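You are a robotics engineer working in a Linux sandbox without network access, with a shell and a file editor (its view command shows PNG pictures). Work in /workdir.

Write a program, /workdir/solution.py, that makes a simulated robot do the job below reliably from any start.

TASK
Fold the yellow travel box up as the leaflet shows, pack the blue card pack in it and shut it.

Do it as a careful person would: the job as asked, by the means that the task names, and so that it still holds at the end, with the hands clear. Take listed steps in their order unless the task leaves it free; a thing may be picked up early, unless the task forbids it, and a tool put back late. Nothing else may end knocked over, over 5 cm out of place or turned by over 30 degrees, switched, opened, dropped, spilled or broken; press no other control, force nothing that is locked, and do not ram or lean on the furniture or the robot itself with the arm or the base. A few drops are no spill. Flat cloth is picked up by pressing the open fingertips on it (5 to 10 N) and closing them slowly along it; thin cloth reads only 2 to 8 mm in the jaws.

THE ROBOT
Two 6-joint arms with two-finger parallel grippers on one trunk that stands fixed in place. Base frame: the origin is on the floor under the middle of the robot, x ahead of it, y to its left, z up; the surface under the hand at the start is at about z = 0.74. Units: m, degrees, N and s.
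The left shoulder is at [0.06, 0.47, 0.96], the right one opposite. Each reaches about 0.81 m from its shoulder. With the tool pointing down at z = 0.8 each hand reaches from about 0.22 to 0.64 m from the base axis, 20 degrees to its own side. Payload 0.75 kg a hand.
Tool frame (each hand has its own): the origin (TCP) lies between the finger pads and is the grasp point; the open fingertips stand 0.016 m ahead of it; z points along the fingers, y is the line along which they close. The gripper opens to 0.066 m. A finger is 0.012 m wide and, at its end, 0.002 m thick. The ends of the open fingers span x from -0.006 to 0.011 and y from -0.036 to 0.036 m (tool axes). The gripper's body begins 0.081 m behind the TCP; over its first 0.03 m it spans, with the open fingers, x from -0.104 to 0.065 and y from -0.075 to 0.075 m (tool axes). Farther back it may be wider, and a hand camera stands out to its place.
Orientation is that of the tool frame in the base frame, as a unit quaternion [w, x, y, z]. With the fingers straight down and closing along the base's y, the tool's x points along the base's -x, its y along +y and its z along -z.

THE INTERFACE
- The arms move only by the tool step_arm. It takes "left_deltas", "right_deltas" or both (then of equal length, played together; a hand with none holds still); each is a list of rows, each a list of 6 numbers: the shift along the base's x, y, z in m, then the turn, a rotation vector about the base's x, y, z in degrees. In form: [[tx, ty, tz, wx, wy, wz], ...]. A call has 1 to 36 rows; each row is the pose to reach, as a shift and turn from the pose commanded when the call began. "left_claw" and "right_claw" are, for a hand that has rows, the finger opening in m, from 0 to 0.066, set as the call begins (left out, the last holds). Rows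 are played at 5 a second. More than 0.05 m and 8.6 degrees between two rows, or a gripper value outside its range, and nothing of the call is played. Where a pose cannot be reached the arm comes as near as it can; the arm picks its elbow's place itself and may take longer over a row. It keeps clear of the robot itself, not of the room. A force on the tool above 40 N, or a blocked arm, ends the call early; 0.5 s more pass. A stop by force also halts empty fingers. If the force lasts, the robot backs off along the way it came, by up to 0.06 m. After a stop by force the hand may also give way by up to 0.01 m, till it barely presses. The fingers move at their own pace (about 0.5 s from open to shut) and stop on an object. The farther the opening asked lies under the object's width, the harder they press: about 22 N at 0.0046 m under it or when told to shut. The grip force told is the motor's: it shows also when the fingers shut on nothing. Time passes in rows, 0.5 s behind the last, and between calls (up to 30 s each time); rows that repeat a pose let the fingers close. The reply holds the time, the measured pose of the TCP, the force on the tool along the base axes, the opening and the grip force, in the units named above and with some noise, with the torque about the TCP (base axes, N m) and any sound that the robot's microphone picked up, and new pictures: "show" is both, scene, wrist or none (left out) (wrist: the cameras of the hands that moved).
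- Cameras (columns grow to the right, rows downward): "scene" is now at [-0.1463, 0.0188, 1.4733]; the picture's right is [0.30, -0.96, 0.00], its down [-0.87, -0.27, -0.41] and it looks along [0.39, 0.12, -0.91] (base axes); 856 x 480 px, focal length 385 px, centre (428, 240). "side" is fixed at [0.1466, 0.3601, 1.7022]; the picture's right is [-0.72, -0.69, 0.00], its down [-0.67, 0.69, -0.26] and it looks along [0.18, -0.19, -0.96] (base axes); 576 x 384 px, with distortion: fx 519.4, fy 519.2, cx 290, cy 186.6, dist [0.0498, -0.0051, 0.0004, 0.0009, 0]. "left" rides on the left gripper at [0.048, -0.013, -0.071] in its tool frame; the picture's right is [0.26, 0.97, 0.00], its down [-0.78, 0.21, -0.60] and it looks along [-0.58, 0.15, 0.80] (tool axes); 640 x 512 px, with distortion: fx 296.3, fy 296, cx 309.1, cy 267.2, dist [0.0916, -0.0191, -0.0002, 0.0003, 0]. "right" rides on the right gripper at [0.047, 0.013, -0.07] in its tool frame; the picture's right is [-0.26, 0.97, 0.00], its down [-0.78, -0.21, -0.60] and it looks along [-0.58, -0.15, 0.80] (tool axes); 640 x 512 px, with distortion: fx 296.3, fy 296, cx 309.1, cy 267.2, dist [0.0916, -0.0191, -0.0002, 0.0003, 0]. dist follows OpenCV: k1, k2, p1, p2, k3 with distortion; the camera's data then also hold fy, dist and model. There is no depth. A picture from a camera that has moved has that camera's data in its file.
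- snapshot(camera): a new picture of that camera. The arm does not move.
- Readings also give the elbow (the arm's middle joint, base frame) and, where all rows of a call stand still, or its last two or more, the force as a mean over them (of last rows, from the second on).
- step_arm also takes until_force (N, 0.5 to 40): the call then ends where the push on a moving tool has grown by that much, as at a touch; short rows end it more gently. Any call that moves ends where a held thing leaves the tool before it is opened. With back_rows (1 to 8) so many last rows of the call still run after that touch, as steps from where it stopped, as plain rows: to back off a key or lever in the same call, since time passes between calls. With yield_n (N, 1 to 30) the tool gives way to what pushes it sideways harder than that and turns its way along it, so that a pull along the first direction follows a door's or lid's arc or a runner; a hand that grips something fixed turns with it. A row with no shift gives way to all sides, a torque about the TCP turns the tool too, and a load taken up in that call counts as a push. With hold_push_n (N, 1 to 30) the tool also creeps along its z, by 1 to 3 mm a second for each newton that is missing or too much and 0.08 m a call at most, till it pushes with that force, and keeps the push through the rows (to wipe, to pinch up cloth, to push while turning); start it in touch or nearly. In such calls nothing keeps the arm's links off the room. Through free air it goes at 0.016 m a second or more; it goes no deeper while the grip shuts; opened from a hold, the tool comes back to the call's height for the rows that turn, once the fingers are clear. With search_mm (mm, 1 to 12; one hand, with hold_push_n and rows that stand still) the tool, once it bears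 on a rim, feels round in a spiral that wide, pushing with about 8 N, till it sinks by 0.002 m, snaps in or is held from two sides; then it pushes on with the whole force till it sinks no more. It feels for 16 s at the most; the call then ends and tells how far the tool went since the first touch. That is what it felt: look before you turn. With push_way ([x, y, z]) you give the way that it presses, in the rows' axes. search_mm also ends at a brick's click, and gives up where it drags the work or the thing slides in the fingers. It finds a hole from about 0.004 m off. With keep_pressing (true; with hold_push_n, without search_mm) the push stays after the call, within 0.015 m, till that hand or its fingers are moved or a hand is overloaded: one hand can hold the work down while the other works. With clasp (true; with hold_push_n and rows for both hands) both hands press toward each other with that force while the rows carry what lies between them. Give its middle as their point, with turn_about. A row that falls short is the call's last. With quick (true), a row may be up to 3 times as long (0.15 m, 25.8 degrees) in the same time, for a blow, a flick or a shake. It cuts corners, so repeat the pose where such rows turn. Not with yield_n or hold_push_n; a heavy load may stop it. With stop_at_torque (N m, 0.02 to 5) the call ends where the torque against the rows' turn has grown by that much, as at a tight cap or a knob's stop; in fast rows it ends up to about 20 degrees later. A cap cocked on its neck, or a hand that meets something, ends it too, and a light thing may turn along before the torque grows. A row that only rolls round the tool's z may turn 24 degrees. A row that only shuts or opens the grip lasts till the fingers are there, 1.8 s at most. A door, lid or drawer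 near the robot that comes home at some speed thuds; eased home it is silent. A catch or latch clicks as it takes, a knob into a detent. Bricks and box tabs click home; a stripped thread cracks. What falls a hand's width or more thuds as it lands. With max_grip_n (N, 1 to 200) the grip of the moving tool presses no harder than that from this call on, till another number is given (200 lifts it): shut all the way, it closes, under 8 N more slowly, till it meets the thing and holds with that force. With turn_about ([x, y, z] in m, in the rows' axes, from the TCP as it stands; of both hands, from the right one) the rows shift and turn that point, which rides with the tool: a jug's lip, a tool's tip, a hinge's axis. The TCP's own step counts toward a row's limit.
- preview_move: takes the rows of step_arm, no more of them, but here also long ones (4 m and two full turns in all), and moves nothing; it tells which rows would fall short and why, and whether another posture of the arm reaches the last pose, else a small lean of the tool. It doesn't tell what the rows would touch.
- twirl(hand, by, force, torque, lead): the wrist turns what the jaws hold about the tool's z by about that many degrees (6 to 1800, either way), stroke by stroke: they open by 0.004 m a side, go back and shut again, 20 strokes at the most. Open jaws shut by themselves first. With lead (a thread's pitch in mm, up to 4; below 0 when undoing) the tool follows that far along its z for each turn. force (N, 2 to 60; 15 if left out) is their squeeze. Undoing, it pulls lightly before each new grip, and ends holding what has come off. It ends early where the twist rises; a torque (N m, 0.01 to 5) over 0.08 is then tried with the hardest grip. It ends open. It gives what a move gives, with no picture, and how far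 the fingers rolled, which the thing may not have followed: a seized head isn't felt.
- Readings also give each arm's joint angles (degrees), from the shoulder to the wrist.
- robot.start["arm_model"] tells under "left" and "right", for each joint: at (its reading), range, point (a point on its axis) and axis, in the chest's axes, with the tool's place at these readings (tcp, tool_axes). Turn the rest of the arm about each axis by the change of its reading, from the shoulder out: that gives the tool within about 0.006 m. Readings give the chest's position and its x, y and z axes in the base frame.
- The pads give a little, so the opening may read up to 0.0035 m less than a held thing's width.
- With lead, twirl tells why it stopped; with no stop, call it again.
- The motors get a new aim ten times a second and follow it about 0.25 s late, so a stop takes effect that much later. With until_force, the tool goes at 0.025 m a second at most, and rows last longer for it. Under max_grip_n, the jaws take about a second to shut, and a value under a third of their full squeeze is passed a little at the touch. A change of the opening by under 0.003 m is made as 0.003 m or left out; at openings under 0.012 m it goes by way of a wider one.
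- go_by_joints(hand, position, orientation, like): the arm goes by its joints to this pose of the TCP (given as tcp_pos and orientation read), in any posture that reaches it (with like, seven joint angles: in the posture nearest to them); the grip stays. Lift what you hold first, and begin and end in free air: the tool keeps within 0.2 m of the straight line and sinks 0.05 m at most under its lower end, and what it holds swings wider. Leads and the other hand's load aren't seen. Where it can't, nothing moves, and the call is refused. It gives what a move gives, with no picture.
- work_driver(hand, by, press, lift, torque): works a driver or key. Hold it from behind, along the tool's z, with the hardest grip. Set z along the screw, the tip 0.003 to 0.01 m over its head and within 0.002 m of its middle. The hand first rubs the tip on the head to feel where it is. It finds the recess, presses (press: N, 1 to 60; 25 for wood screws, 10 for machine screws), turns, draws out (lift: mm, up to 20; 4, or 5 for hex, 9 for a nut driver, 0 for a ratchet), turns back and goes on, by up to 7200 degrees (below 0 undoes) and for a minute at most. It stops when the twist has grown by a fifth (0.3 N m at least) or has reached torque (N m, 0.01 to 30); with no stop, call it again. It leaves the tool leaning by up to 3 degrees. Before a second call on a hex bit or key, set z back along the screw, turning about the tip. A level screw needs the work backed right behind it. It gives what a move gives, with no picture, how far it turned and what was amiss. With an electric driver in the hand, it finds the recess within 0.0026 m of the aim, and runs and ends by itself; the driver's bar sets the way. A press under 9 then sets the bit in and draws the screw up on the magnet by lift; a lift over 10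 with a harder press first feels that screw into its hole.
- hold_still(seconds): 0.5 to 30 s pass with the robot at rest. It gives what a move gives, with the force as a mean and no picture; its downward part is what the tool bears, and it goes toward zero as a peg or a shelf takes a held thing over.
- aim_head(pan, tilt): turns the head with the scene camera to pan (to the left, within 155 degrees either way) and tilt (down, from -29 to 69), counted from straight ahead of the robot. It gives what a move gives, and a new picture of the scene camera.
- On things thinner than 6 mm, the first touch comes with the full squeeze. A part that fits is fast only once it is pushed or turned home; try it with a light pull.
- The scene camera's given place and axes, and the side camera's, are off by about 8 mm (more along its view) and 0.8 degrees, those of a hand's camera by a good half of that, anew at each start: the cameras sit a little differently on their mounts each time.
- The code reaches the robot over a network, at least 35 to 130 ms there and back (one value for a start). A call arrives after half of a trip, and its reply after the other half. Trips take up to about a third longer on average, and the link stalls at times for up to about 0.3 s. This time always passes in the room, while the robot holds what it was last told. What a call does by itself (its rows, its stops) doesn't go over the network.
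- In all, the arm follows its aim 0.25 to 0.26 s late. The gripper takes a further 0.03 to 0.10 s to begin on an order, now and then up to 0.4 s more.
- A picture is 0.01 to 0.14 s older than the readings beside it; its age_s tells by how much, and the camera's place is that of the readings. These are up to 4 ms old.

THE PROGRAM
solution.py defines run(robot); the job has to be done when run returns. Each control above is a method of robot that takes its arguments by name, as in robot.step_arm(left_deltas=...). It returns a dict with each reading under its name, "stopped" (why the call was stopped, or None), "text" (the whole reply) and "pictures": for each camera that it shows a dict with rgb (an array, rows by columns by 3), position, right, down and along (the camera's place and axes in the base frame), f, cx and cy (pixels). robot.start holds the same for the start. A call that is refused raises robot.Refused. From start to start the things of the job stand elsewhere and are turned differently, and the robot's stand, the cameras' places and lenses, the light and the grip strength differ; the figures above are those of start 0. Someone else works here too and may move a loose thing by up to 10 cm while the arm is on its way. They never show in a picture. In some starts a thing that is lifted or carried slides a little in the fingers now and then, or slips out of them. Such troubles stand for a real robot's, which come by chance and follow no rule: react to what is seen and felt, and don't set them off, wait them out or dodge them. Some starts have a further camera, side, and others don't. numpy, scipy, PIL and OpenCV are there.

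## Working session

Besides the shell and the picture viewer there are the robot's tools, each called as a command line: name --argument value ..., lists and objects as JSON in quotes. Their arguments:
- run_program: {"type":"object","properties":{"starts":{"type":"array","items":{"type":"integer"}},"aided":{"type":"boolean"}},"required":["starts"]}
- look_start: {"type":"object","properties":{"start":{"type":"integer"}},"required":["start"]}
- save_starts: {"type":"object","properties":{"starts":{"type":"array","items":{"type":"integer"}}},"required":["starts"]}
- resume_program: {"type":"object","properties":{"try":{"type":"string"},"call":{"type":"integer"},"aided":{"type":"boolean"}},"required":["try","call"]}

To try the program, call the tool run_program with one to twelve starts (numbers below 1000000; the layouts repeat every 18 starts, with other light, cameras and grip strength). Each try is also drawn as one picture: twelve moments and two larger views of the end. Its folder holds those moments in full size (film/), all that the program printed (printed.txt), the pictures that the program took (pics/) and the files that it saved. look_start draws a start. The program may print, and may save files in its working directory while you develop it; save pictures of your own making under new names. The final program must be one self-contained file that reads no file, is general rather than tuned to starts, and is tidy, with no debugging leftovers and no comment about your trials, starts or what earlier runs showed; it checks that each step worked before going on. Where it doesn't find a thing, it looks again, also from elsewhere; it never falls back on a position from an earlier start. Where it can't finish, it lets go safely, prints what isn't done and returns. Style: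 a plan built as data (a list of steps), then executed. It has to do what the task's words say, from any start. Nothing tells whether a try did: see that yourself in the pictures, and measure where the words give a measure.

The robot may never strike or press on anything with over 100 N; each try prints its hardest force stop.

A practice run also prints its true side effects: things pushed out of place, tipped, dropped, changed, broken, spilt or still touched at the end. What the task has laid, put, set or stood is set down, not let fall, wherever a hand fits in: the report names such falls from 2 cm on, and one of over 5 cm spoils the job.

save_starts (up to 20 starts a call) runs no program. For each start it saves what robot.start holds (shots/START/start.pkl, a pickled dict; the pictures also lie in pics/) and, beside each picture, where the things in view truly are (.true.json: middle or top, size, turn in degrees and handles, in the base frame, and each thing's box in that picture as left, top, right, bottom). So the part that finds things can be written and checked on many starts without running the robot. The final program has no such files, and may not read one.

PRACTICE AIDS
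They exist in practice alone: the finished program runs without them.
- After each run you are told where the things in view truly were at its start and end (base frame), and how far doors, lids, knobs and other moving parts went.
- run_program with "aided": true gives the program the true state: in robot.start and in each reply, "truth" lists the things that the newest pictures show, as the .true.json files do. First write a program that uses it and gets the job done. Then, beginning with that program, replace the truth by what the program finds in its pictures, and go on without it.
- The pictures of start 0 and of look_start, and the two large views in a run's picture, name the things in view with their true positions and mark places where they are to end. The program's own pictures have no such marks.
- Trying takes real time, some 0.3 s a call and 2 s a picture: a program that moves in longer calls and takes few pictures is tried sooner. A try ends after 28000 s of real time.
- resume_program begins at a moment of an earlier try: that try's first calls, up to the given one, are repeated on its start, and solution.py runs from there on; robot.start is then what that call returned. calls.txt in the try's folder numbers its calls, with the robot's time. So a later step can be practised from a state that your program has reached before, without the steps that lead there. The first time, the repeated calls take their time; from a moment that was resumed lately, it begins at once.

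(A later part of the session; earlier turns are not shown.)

run_program --starts '[58203,67514,76845,85936,941207,333012]'

```text
start 58203: the program ran to its end; ended at 1200 s after 414 calls; force stops 0; side effects: none; picture: runs/130_start58203/film.png
truly, at the start (base frame, m): yellow travel box middle [0.285, 0.012, 0.741], turned -73.0 degrees; blue card pack middle [0.357, -0.223, 0.752], turned -120.0 degrees; yellow travel box inside top [0.289, 0.013, 0.742], turned -73.0 degrees; yellow travel box right inner wall middle [0.334, -0.146, 0.741], turned to 0.0 degrees (shut 90.0, open 0.0); yellow travel box right wall top middle [0.327, -0.122, 0.741], turned to 0.0 degrees (shut 90.0, open 0.0); yellow travel box left outer wall middle [0.251, 0.121, 0.741], turned to -0.0 degrees (shut 90.0, open 0.0); yellow travel box left wall top middle [0.243, 0.146, 0.741], turned to 0.0 degrees (shut 90.0, open 0.0); yellow travel box left back ear middle [0.326, 0.143, 0.741], turned to 0.0 degrees (shut 90.0, open 0.0); yellow travel box left inner wall middle [0.236, 0.17, 0.741], turned to 0.0 degrees (shut 90.0, open 0.0); yellow travel box right outer wall middle [0.319, -0.097, 0.741], turned to -0.0 degrees (shut 90.0, open 0.0); yellow travel box right back ear middle [0.393, -0.072, 0.741], turned to 0.0 degrees (shut 90.0, open 0.0); yellow travel box left front ear middle [0.177, 0.096, 0.741], turned to -0.0 degrees (shut 90.0, open 0.0); yellow travel box back wall middle [0.361, 0.036, 0.741], turned to -0.0 degrees (shut 90.0, open 0.0); yellow travel box front wall middle [0.209, -0.012, 0.741], turned to 0.0 degrees (shut 90.0, open 0.0); yellow travel box left lid wing middle [0.408, 0.155, 0.741], turned to 0.0 degrees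 (shut 90.0, open 0.0); yellow travel box right front ear middle [0.244, -0.119, 0.741], turned to -0.0 degrees (shut 90.0, open 0.0)
truly, at the end (base frame, m): yellow travel box middle [0.36, 0.031, 0.741], turned -88.0 degrees; blue card pack middle [0.355, 0.026, 0.754], turned -88.0 degrees; yellow travel box inside top [0.364, 0.031, 0.742], turned -88.0 degrees; yellow travel box left wall top middle [0.357, 0.12, 0.788], turned to 88.0 degrees (shut 90.0, open 0.0); yellow travel box left front ear middle [0.325, 0.119, 0.763], turned to 89.5 degrees (shut 90.0, open 0.0); yellow travel box left outer wall middle [0.357, 0.122, 0.765], turned to 89.4 degrees (shut 90.0, open 0.0); yellow travel box left inner wall middle [0.357, 0.117, 0.765], turned to 91.1 degrees (shut 90.0, open 0.0); yellow travel box left lid wing middle [0.356, 0.114, 0.769], turned to 89.8 degrees (shut 90.0, open 0.0); yellow travel box left back ear middle [0.388, 0.121, 0.763], turned to 89.5 degrees (shut 90.0, open 0.0); yellow travel box right wall top middle [0.364, -0.057, 0.788], turned to 87.6 degrees (shut 90.0, open 0.0); yellow travel box right front ear middle [0.332, -0.059, 0.763], turned to 89.5 degrees (shut 90.0, open 0.0); yellow travel box right outer wall middle [0.364, -0.06, 0.765], turned to 89.4 degrees (shut 90.0, open 0.0); yellow travel box right inner wall middle [0.364, -0.055, 0.765], turned to 91.5 degrees (shut 90.0, open 0.0); yellow travel box right lid wing middle [0.362, -0.051, 0.769], turned to 91.3 degrees (shut 90.0, open 0.0); yellow travel box lid middle [0.361, 0.031, 0.786], turned to 91.4 degrees (shut 90.0, open 0.0); yellow travel box right back ear middle [0.395, -0.056, 0.763], turned to 89.5 degrees (shut 90.0, open 0.0)
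truly, parts that move: yellow travel box right inner wall turns from 90 (shut) to 0 (open) degrees: 0 at the start, 0 to 105.2 on the way, 91.5 at the end; yellow travel box right wall top turns from 90 (shut) to 0 (open) degrees: 0 at the start, -0.3 to 103.7 on the way, 87.6 at the end; yellow travel box left outer wall turns from 90 (shut) to 0 (open) degrees: -0 at the start, -0 to 90.5 on the way, 89.4 at the end; yellow travel box left wall top turns from 90 (shut) to 0 (open) degrees: 0 at the start, -0.2 to 101.4 on the way, 88 at the end; yellow travel box left back ear turns from 90 (shut) to 0 (open) degrees: 0 at the start, -21.7 to 151.7 on the way, 89.5 at the end; yellow travel box left inner wall turns from 90 (shut) to 0 (open) degrees: 0 at the start, 0 to 99.1 on the way, 91.1 at the end; yellow travel box right outer wall turns from 90 (shut) to 0 (open) degrees: -0 at the start, -0.1 to 90.5 on the way, 89.4 at the end; yellow travel box right back ear turns from 90 (shut) to 0 (open) degrees: 0 at the start, -21.7 to 151.6 on the way, 89.5 at the end

start 67514: the program ran to its end; ended at 1274 s after 446 calls; force stops 0; side effects: none; picture: runs/130_start67514/film.png
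truly, at the start (base frame, m): yellow travel box middle [0.298, 0.186, 0.741], turned -51.0 degrees; blue card pack middle [0.374, -0.108, 0.752], turned -60.0 degrees; yellow travel box inside top [0.301, 0.189, 0.742], turned -51.0 degrees; yellow travel box right front ear middle [0.308, 0.05, 0.741], turned to -0.0 degrees (shut 90.0, open 0.0); yellow travel box right inner wall middle [0.402, 0.057, 0.741], turned to 0.0 degrees (shut 90.0, open 0.0); yellow travel box right wall top middle [0.386, 0.077, 0.741], turned to 0.0 degrees (shut 90.0, open 0.0); yellow travel box right outer wall middle [0.37, 0.097, 0.741], turned to 0.0 degrees (shut 90.0, open 0.0); yellow travel box left lid wing middle [0.361, 0.365, 0.741], turned to 0.0 degrees (shut 90.0, open 0.0); yellow travel box left back ear middle [0.288, 0.323, 0.741], turned to 0.0 degrees (shut 90.0, open 0.0); yellow travel box lid middle [0.421, 0.285, 0.741], turned to -0.0 degrees (shut 90.0, open 0.0); yellow travel box tuck flap middle [0.48, 0.332, 0.741], turned to -0.0 degrees (shut 90.0, open 0.0); yellow travel box right back ear middle [0.429, 0.147, 0.741], turned to 0.0 degrees (shut 90.0, open 0.0); yellow travel box front wall middle [0.236, 0.137, 0.741], turned to 0.0 degrees (shut 90.0, open 0.0); yellow travel box back wall middle [0.36, 0.236, 0.741], turned to -0.0 degrees (shut 90.0, open 0.0); yellow travel box left outer wall middle [0.226, 0.276, 0.741], turned to -0.0 degrees (shut 90.0, open 0.0); yellow travel box left wall top middle [0.21, 0.296, 0.741], turned to 0.0 degrees (shut 90.0, open 0.0)
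truly, at the end (base frame, m): yellow travel box middle [0.359, 0.023, 0.741], turned -88.0 degrees; blue card pack middle [0.353, 0.022, 0.754], turned -88.0 degrees; yellow travel box inside top [0.363, 0.023, 0.742], turned -88.0 degrees; yellow travel box left wall top middle [0.356, 0.112, 0.788], turned to 87.5 degrees (shut 90.0, open 0.0); yellow travel box left front ear middle [0.324, 0.11, 0.763], turned to 89.5 degrees (shut 90.0, open 0.0); yellow travel box left outer wall middle [0.356, 0.114, 0.765], turned to 89.4 degrees (shut 90.0, open 0.0); yellow travel box left inner wall middle [0.356, 0.109, 0.765], turned to 91.6 degrees (shut 90.0, open 0.0); yellow travel box left lid wing middle [0.355, 0.105, 0.769], turned to 91.3 degrees (shut 90.0, open 0.0); yellow travel box left back ear middle [0.387, 0.113, 0.763], turned to 89.5 degrees (shut 90.0, open 0.0); yellow travel box right wall top middle [0.362, -0.066, 0.788], turned to 87.5 degrees (shut 90.0, open 0.0); yellow travel box right front ear middle [0.33, -0.067, 0.763], turned to 89.5 degrees (shut 90.0, open 0.0); yellow travel box right outer wall middle [0.362, -0.068, 0.765], turned to 89.4 degrees (shut 90.0, open 0.0); yellow travel box right inner wall middle [0.362, -0.063, 0.765], turned to 91.6 degrees (shut 90.0, open 0.0); yellow travel box right lid wing middle [0.36, -0.059, 0.769], turned to 91.0 degrees (shut 90.0, open 0.0); yellow travel box right back ear middle [0.393, -0.065, 0.763], turned to 89.5 degrees (shut 90.0, open 0.0); yellow travel box lid middle [0.359, 0.023, 0.786], turned to 91.3 degrees (shut 90.0, open 0.0)
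truly, parts that move: yellow travel box right front ear turns from 90 (shut) to 0 (open) degrees: -0 at the start, -26.1 to 159.9 on the way, 89.5 at the end; yellow travel box right inner wall turns from 90 (shut) to 0 (open) degrees: 0 at the start, 0 to 106.1 on the way, 91.6 at the end; yellow travel box right wall top turns from 90 (shut) to 0 (open) degrees: 0 at the start, -0.3 to 101.2 on the way, 87.5 at the end; yellow travel box right outer wall turns from 90 (shut) to 0 (open) degrees: 0 at the start, -0.2 to 90.6 on the way, 89.4 at the end; yellow travel box left lid wing turns from 90 (shut) to 0 (open) degrees: 0 at the start, 0 to 153 on the way, 91.3 at the end; yellow travel box left back ear turns from 90 (shut) to 0 (open) degrees: 0 at the start, -21.9 to 149.2 on the way, 89.5 at the end; yellow travel box lid turns from 90 (shut) to 0 (open) degrees: -0 at the start, -43.1 to 91.3 on the way, 91.3 at the end; yellow travel box tuck flap turns from 90 (shut) to 0 (open) degrees: -0 at the start, -0.2 to 112.4 on the way, 88.1 at the end

start 76845: the program ran to its end; ended at 1317 s after 446 calls; force stops 0; side effects: none; picture: runs/130_start76845/film.png
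truly, at the start (base frame, m): yellow travel box middle [0.32, 0.227, 0.741], turned -88.0 degrees; blue card pack middle [0.326, -0.077, 0.752], turned -121.0 degrees; yellow travel box inside top [0.324, 0.228, 0.742], turned -88.0 degrees; yellow travel box right inner wall middle [0.326, 0.062, 0.741], turned to 0.0 degrees (shut 90.0, open 0.0); yellow travel box right wall top middle [0.325, 0.087, 0.741], turned to 0.0 degrees (shut 90.0, open 0.0); yellow travel box left inner wall middle [0.314, 0.393, 0.741], turned to 0.0 degrees (shut 90.0, open 0.0); yellow travel box left wall top middle [0.315, 0.368, 0.741], turned to 0.0 degrees (shut 90.0, open 0.0); yellow travel box right outer wall middle [0.324, 0.113, 0.741], turned to 0.0 degrees (shut 90.0, open 0.0); yellow travel box right front ear middle [0.246, 0.112, 0.741], turned to -0.0 degrees (shut 90.0, open 0.0); yellow travel box left back ear middle [0.394, 0.343, 0.741], turned to 0.0 degrees (shut 90.0, open 0.0); yellow travel box left outer wall middle [0.316, 0.342, 0.741], turned to -0.0 degrees (shut 90.0, open 0.0); yellow travel box right back ear middle [0.402, 0.118, 0.741], turned to 0.0 degrees (shut 90.0, open 0.0); yellow travel box left lid wing middle [0.477, 0.333, 0.741], turned to 0.0 degrees (shut 90.0, open 0.0); yellow travel box left front ear middle [0.238, 0.337, 0.741], turned to -0.0 degrees (shut 90.0, open 0.0); yellow travel box back wall middle [0.399, 0.23, 0.741], turned to -0.0 degrees (shut 90.0, open 0.0); yellow travel box front wall middle [0.241, 0.225, 0.741], turned to 0.0 degrees (shut 90.0, open 0.0)
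truly, at the end (base frame, m): yellow travel box middle [0.353, 0.034, 0.741], turned -88.0 degrees; blue card pack middle [0.347, 0.032, 0.754], turned -88.0 degrees; yellow travel box inside top [0.357, 0.034, 0.742], turned -88.0 degrees; yellow travel box left wall top middle [0.35, 0.122, 0.788], turned to 87.5 degrees (shut 90.0, open 0.0); yellow travel box left outer wall middle [0.35, 0.125, 0.765], turned to 89.4 degrees (shut 90.0, open 0.0); yellow travel box left front ear middle [0.318, 0.121, 0.763], turned to 89.5 degrees (shut 90.0, open 0.0); yellow travel box left inner wall middle [0.35, 0.12, 0.765], turned to 91.6 degrees (shut 90.0, open 0.0); yellow travel box left lid wing middle [0.348, 0.116, 0.769], turned to 90.1 degrees (shut 90.0, open 0.0); yellow travel box left back ear middle [0.381, 0.123, 0.762], turned to 89.5 degrees (shut 90.0, open 0.0); yellow travel box right wall top middle [0.355, -0.055, 0.788], turned to 87.7 degrees (shut 90.0, open 0.0); yellow travel box right front ear middle [0.323, -0.056, 0.763], turned to 89.5 degrees (shut 90.0, open 0.0); yellow travel box right outer wall middle [0.355, -0.057, 0.765], turned to 89.4 degrees (shut 90.0, open 0.0); yellow travel box right inner wall middle [0.355, -0.052, 0.765], turned to 91.4 degrees (shut 90.0, open 0.0); yellow travel box right lid wing middle [0.353, -0.049, 0.769], turned to 90.3 degrees (shut 90.0, open 0.0); yellow travel box right back ear middle [0.386, -0.054, 0.762], turned to 89.5 degrees (shut 90.0, open 0.0); yellow travel box lid middle [0.353, 0.034, 0.786], turned to 91.0 degrees (shut 90.0, open 0.0)
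truly, parts that move: yellow travel box right inner wall turns from 90 (shut) to 0 (open) degrees: 0 at the start, 0 to 106.3 on the way, 91.4 at the end; yellow travel box right wall top turns from 90 (shut) to 0 (open) degrees: 0 at the start, -0.2 to 102 on the way, 87.7 at the end; yellow travel box left inner wall turns from 90 (shut) to 0 (open) degrees: 0 at the start, 0 to 104 on the way, 91.6 at the end; yellow travel box left wall top turns from 90 (shut) to 0 (open) degrees: 0 at the start, -0.3 to 101.5 on the way, 87.5 at the end; yellow travel box right outer wall turns from 90 (shut) to 0 (open) degrees: 0 at the start, -0.2 to 90.6 on the way, 89.4 at the end; yellow travel box right front ear turns from 90 (shut) to 0 (open) degrees: -0 at the start, -23.8 to 155.1 on the way, 89.5 at the end; yellow travel box left back ear turns from 90 (shut) to 0 (open) degrees: 0 at the start, -21.8 to 154.1 on the way, 89.5 at the end; yellow travel box left outer wall turns from 90 (shut) to 0 (open) degrees: -0 at the start, -0.1 to 90.5 on the way, 89.4 at the end

start 85936: the program ran to its end; ended at 1222 s after 412 calls; force stops 0; side effects: none; picture: runs/130_start85936/film.png
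truly, at the start (base frame, m): yellow travel box middle [0.338, 0.138, 0.741], turned -115.0 degrees; blue card pack middle [0.384, -0.179, 0.752], turned -95.0 degrees; yellow travel box inside top [0.342, 0.137, 0.742], turned -115.0 degrees; yellow travel box left wall top middle [0.398, 0.265, 0.741], turned to 0.0 degrees (shut 90.0, open 0.0); yellow travel box left outer wall middle [0.387, 0.242, 0.741], turned to -0.0 degrees (shut 90.0, open 0.0); yellow travel box left inner wall middle [0.409, 0.288, 0.741], turned to 0.0 degrees (shut 90.0, open 0.0); yellow travel box left front ear middle [0.316, 0.274, 0.741], turned to -0.0 degrees (shut 90.0, open 0.0); yellow travel box left back ear middle [0.457, 0.207, 0.741], turned to 0.0 degrees (shut 90.0, open 0.0); yellow travel box front wall middle [0.267, 0.172, 0.741], turned to 0.0 degrees (shut 90.0, open 0.0); yellow travel box back wall middle [0.41, 0.104, 0.741], turned to -0.0 degrees (shut 90.0, open 0.0); yellow travel box left lid wing middle [0.526, 0.16, 0.741], turned to 0.0 degrees (shut 90.0, open 0.0); yellow travel box right inner wall middle [0.267, -0.011, 0.741], turned to 0.0 degrees (shut 90.0, open 0.0); yellow travel box right wall top middle [0.278, 0.012, 0.741], turned to 0.0 degrees (shut 90.0, open 0.0); yellow travel box lid middle [0.481, 0.071, 0.741], turned to -0.0 degrees (shut 90.0, open 0.0); yellow travel box right outer wall middle [0.289, 0.035, 0.741], turned to 0.0 degrees (shut 90.0, open 0.0); yellow travel box right back ear middle [0.36, 0.003, 0.741], turned to 0.0 degrees (shut 90.0, open 0.0)
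truly, at the end (base frame, m): yellow travel box middle [0.358, 0.024, 0.741], turned -90.0 degrees; blue card pack middle [0.355, 0.022, 0.754], turned -90.0 degrees; yellow travel box inside top [0.362, 0.024, 0.742], turned -90.0 degrees; yellow travel box left wall top middle [0.359, 0.113, 0.788], turned to 87.7 degrees (shut 90.0, open 0.0); yellow travel box left front ear middle [0.327, 0.113, 0.763], turned to 89.5 degrees (shut 90.0, open 0.0); yellow travel box left outer wall middle [0.359, 0.115, 0.765], turned to 89.4 degrees (shut 90.0, open 0.0); yellow travel box left inner wall middle [0.359, 0.11, 0.765], turned to 91.5 degrees (shut 90.0, open 0.0); yellow travel box left lid wing middle [0.357, 0.107, 0.769], turned to 90.0 degrees (shut 90.0, open 0.0); yellow travel box left back ear middle [0.39, 0.113, 0.762], turned to 89.5 degrees (shut 90.0, open 0.0); yellow travel box right wall top middle [0.358, -0.065, 0.788], turned to 87.5 degrees (shut 90.0, open 0.0); yellow travel box right front ear middle [0.326, -0.065, 0.763], turned to 89.5 degrees (shut 90.0, open 0.0); yellow travel box right outer wall middle [0.358, -0.067, 0.765], turned to 89.4 degrees (shut 90.0, open 0.0); yellow travel box right inner wall middle [0.358, -0.062, 0.765], turned to 91.6 degrees (shut 90.0, open 0.0); yellow travel box right lid wing middle [0.357, -0.058, 0.769], turned to 90.1 degrees (shut 90.0, open 0.0); yellow travel box right back ear middle [0.39, -0.065, 0.762], turned to 89.5 degrees (shut 90.0, open 0.0); yellow travel box lid middle [0.359, 0.024, 0.786], turned to 91.0 degrees (shut 90.0, open 0.0)
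truly, parts that move: yellow travel box left wall top turns from 90 (shut) to 0 (open) degrees: 0 at the start, -0.2 to 101.6 on the way, 87.7 at the end; yellow travel box left outer wall turns from 90 (shut) to 0 (open) degrees: -0 at the start, -0 to 90.5 on the way, 89.4 at the end; yellow travel box left inner wall turns from 90 (shut) to 0 (open) degrees: 0 at the start, 0 to 105.6 on the way, 91.5 at the end; yellow travel box left front ear turns from 90 (shut) to 0 (open) degrees: -0 at the start, -22.7 to 153.2 on the way, 89.5 at the end; yellow travel box left back ear turns from 90 (shut) to 0 (open) degrees: 0 at the start, -22.1 to 152.2 on the way, 89.5 at the end; yellow travel box front wall turns from 90 (shut) to 0 (open) degrees: 0 at the start, 0 to 146.9 on the way, 89.3 at the end; yellow travel box back wall turns from 90 (shut) to 0 (open) degrees: -0 at the start, -0 to 95.9 on the way, 91.1 at the end; yellow travel box left lid wing turns from 90 (shut) to 0 (open) degrees: 0 at the start, 0 to 150.6 on the way, 90 at the end

start 941207: the program ran to its end; ended at 1417 s after 469 calls; force stops 0; side effects: none; picture: runs/130_start941207/film.png
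truly, at the start (base frame, m): yellow travel box middle [0.252, 0.172, 0.741], turned -124.0 degrees; blue card pack middle [0.324, -0.128, 0.752], turned -71.0 degrees; yellow travel box inside top [0.255, 0.17, 0.742], turned -124.0 degrees; yellow travel box left inner wall middle [0.346, 0.309, 0.741], turned to 0.0 degrees (shut 90.0, open 0.0); yellow travel box left wall top middle [0.331, 0.288, 0.741], turned to 0.0 degrees (shut 90.0, open 0.0); yellow travel box right lid wing middle [0.328, -0.001, 0.741], turned to 0.0 degrees (shut 90.0, open 0.0); yellow travel box left outer wall middle [0.317, 0.267, 0.741], turned to -0.0 degrees (shut 90.0, open 0.0); yellow travel box left back ear middle [0.38, 0.221, 0.741], turned to 0.0 degrees (shut 90.0, open 0.0); yellow travel box right back ear middle [0.253, 0.035, 0.741], turned to 0.0 degrees (shut 90.0, open 0.0); yellow travel box tuck flap middle [0.444, 0.04, 0.741], turned to -0.0 degrees (shut 90.0, open 0.0); yellow travel box left front ear middle [0.252, 0.309, 0.741], turned to -0.0 degrees (shut 90.0, open 0.0); yellow travel box lid middle [0.382, 0.083, 0.741], turned to -0.0 degrees (shut 90.0, open 0.0); yellow travel box left lid wing middle [0.441, 0.164, 0.741], turned to 0.0 degrees (shut 90.0, open 0.0); yellow travel box back wall middle [0.318, 0.127, 0.741], turned to -0.0 degrees (shut 90.0, open 0.0); travel box leaflet middle [0.691, 0.179, 0.873], turned -108.0 degrees; yellow travel box right outer wall middle [0.188, 0.078, 0.741], turned to 0.0 degrees (shut 90.0, open 0.0)
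truly, at the end (base frame, m): yellow travel box middle [0.351, 0.029, 0.741], turned -90.0 degrees; blue card pack middle [0.343, 0.03, 0.754], turned -90.0 degrees; yellow travel box inside top [0.355, 0.029, 0.742], turned -90.0 degrees; yellow travel box left wall top middle [0.351, 0.118, 0.788], turned to 87.4 degrees (shut 90.0, open 0.0); yellow travel box left front ear middle [0.319, 0.118, 0.763], turned to 89.5 degrees (shut 90.0, open 0.0); yellow travel box left outer wall middle [0.351, 0.12, 0.765], turned to 89.4 degrees (shut 90.0, open 0.0); yellow travel box left inner wall middle [0.351, 0.115, 0.765], turned to 91.7 degrees (shut 90.0, open 0.0); yellow travel box left lid wing middle [0.349, 0.112, 0.769], turned to 89.8 degrees (shut 90.0, open 0.0); yellow travel box left back ear middle [0.382, 0.118, 0.762], turned to 89.5 degrees (shut 90.0, open 0.0); yellow travel box right wall top middle [0.35, -0.059, 0.788], turned to 87.4 degrees (shut 90.0, open 0.0); yellow travel box right outer wall middle [0.35, -0.062, 0.765], turned to 89.4 degrees (shut 90.0, open 0.0); yellow travel box right inner wall middle [0.35, -0.056, 0.765], turned to 91.7 degrees (shut 90.0, open 0.0); yellow travel box right lid wing middle [0.348, -0.053, 0.769], turned to 89.7 degrees (shut 90.0, open 0.0); yellow travel box right back ear middle [0.382, -0.059, 0.762], turned to 89.5 degrees (shut 90.0, open 0.0); yellow travel box lid middle [0.351, 0.029, 0.786], turned to 90.9 degrees (shut 90.0, open 0.0); yellow travel box front wall middle [0.294, 0.03, 0.764], turned to 89.2 degrees (shut 90.0, open 0.0)
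truly, parts that move: yellow travel box left inner wall turns from 90 (shut) to 0 (open) degrees: 0 at the start, 0 to 106.4 on the way, 91.7 at the end; yellow travel box left wall top turns from 90 (shut) to 0 (open) degrees: 0 at the start, -0.3 to 101.3 on the way, 87.4 at the end; yellow travel box right lid wing turns from 90 (shut) to 0 (open) degrees: 0 at the start, -0.1 to 150.5 on the way, 89.7 at the end; yellow travel box left outer wall turns from 90 (shut) to 0 (open) degrees: -0 at the start, -0.1 to 90.5 on the way, 89.4 at the end; yellow travel box left back ear turns from 90 (shut) to 0 (open) degrees: 0 at the start, -27.4 to 151.8 on the way, 89.5 at the end; yellow travel box right back ear turns from 90 (shut) to 0 (open) degrees: 0 at the start, -27.4 to 150.7 on the way, 89.5 at the end; yellow travel box tuck flap turns from 90 (shut) to 0 (open) degrees: -0 at the start, -0 to 106.4 on the way, 88.6 at the end; yellow travel box left front ear turns from 90 (shut) to 0 (open) degrees: -0 at the start, -27.3 to 151.6 on the way, 89.5 at the end

start 333012: the program ran to its end; ended at 1315 s after 460 calls; force stops 0; side effects: none; picture: runs/130_start333012/film.png
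truly, at the start (base frame, m): yellow travel box middle [0.367, 0.253, 0.741], turned -84.0 degrees; blue card pack middle [0.419, -0.06, 0.752], turned -89.0 degrees; yellow travel box inside top [0.371, 0.254, 0.742], turned -84.0 degrees; yellow travel box right inner wall middle [0.383, 0.088, 0.741], turned to 0.0 degrees (shut 90.0, open 0.0); yellow travel box right wall top middle [0.381, 0.113, 0.741], turned to 0.0 degrees (shut 90.0, open 0.0); yellow travel box right outer wall middle [0.378, 0.139, 0.741], turned to 0.0 degrees (shut 90.0, open 0.0); yellow travel box right front ear middle [0.3, 0.134, 0.741], turned to -0.0 degrees (shut 90.0, open 0.0); yellow travel box right back ear middle [0.456, 0.149, 0.741], turned to 0.0 degrees (shut 90.0, open 0.0); yellow travel box left wall top middle [0.354, 0.393, 0.741], turned to 0.0 degrees (shut 90.0, open 0.0); yellow travel box left outer wall middle [0.356, 0.367, 0.741], turned to -0.0 degrees (shut 90.0, open 0.0); yellow travel box left inner wall middle [0.351, 0.418, 0.741], turned to 0.0 degrees (shut 90.0, open 0.0); yellow travel box left back ear middle [0.434, 0.373, 0.741], turned to 0.0 degrees (shut 90.0, open 0.0); yellow travel box left front ear middle [0.279, 0.358, 0.741], turned to -0.0 degrees (shut 90.0, open 0.0); yellow travel box left lid wing middle [0.518, 0.368, 0.741], turned to 0.0 degrees (shut 90.0, open 0.0); yellow travel box back wall middle [0.447, 0.261, 0.741], turned to -0.0 degrees (shut 90.0, open 0.0); yellow travel box right lid wing middle [0.537, 0.169, 0.741], turned to 0.0 degrees (shut 90.0, open 0.0)
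truly, at the end (base frame, m): yellow travel box middle [0.362, 0.022, 0.741], turned -86.0 degrees; blue card pack middle [0.355, 0.022, 0.754], turned -86.0 degrees; yellow travel box inside top [0.366, 0.023, 0.742], turned -86.0 degrees; yellow travel box left wall top middle [0.356, 0.111, 0.788], turned to 87.6 degrees (shut 90.0, open 0.0); yellow travel box left outer wall middle [0.356, 0.113, 0.765], turned to 89.4 degrees (shut 90.0, open 0.0); yellow travel box left front ear middle [0.325, 0.109, 0.763], turned to 89.5 degrees (shut 90.0, open 0.0); yellow travel box left inner wall middle [0.357, 0.108, 0.765], turned to 91.5 degrees (shut 90.0, open 0.0); yellow travel box left lid wing middle [0.355, 0.104, 0.769], turned to 91.6 degrees (shut 90.0, open 0.0); yellow travel box left back ear middle [0.388, 0.113, 0.763], turned to 89.5 degrees (shut 90.0, open 0.0); yellow travel box right wall top middle [0.368, -0.066, 0.788], turned to 87.7 degrees (shut 90.0, open 0.0); yellow travel box right front ear middle [0.336, -0.068, 0.763], turned to 89.5 degrees (shut 90.0, open 0.0); yellow travel box right outer wall middle [0.368, -0.069, 0.765], turned to 89.4 degrees (shut 90.0, open 0.0); yellow travel box right inner wall middle [0.367, -0.063, 0.765], turned to 91.5 degrees (shut 90.0, open 0.0); yellow travel box right lid wing middle [0.365, -0.06, 0.769], turned to 91.5 degrees (shut 90.0, open 0.0); yellow travel box right back ear middle [0.399, -0.064, 0.763], turned to 89.5 degrees (shut 90.0, open 0.0); yellow travel box lid middle [0.362, 0.022, 0.786], turned to 91.0 degrees (shut 90.0, open 0.0)
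truly, parts that move: yellow travel box right inner wall turns from 90 (shut) to 0 (open) degrees: 0 at the start, 0 to 105.3 on the way, 91.5 at the end; yellow travel box right wall top turns from 90 (shut) to 0 (open) degrees: 0 at the start, -0.3 to 101 on the way, 87.7 at the end; yellow travel box right outer wall turns from 90 (shut) to 0 (open) degrees: 0 at the start, -0.1 to 90.6 on the way, 89.4 at the end; yellow travel box right front ear turns from 90 (shut) to 0 (open) degrees: -0 at the start, -23.1 to 156.1 on the way, 89.5 at the end; yellow travel box right back ear turns from 90 (shut) to 0 (open) degrees: 0 at the start, -20.8 to 150.9 on the way, 89.5 at the end; yellow travel box left wall top turns from 90 (shut) to 0 (open) degrees: 0 at the start, -0.4 to 101.4 on the way, 87.6 at the end; yellow travel box left outer wall turns from 90 (shut) to 0 (open) degrees: -0 at the start, -0.1 to 90.5 on the way, 89.4 at the end; yellow travel box left inner wall turns from 90 (shut) to 0 (open) degrees: 0 at the start, 0 to 105.9 on the way, 91.5 at the end
```

```bash
cd /workdir; cmp solution.py final_v3.py && cmp solution.py runs/130_start333012/solution.py && echo same; grep -H . runs/12[6-9]_start*/printed.txt runs/130_start*/printed.txt; python3 - <<'E'
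import glob,cv2,numpy as np
ims=[]
for d in sorted(glob.glob('runs/129_start*')+glob.glob('runs/130_start*')):
    im=cv2.imread(sorted(glob.glob(d+'/film/11_*.png'))[0])
    c=cv2.resize(im[150:245,255:385],None,fx=1.6,fy=1.6,interpolation=cv2.INTER_CUBIC)
    cv2.putText(c,d.split('start')[1],(4,16),0,.6,(255,255,255),2);ims.append(c)
cv2.imwrite('/tmp/e.png',np.vstack([np.hstack(ims[i:i+6]) for i in range(0,12,6)]))
E
```

```text
same
runs/126_start506/printed.txt:Trying to square the blank up: the right hand has no room to work.
runs/128_start516/printed.txt:Trying to fold the left back ear in: the left hand has no room to work.
runs/128_start519/printed.txt:Trying to slide the pack out of the way: the fingers have missed the pack.
runs/128_start520/printed.txt:Trying to put the pack in the box: the pack has slid in the fingers.
runs/129_start48122/printed.txt:Trying to fold the left back ear in: the left hand has no room to work.
runs/129_start7351/printed.txt:Trying to fold the left back ear in: the left hand has no room to work.
```

View /tmp/e.png

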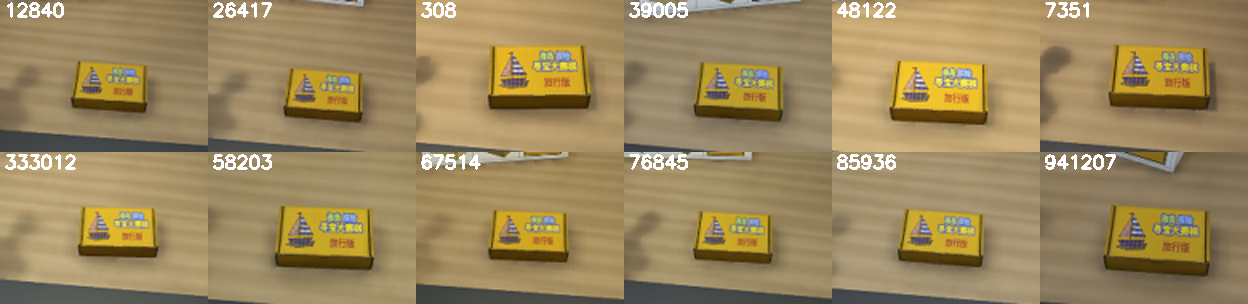

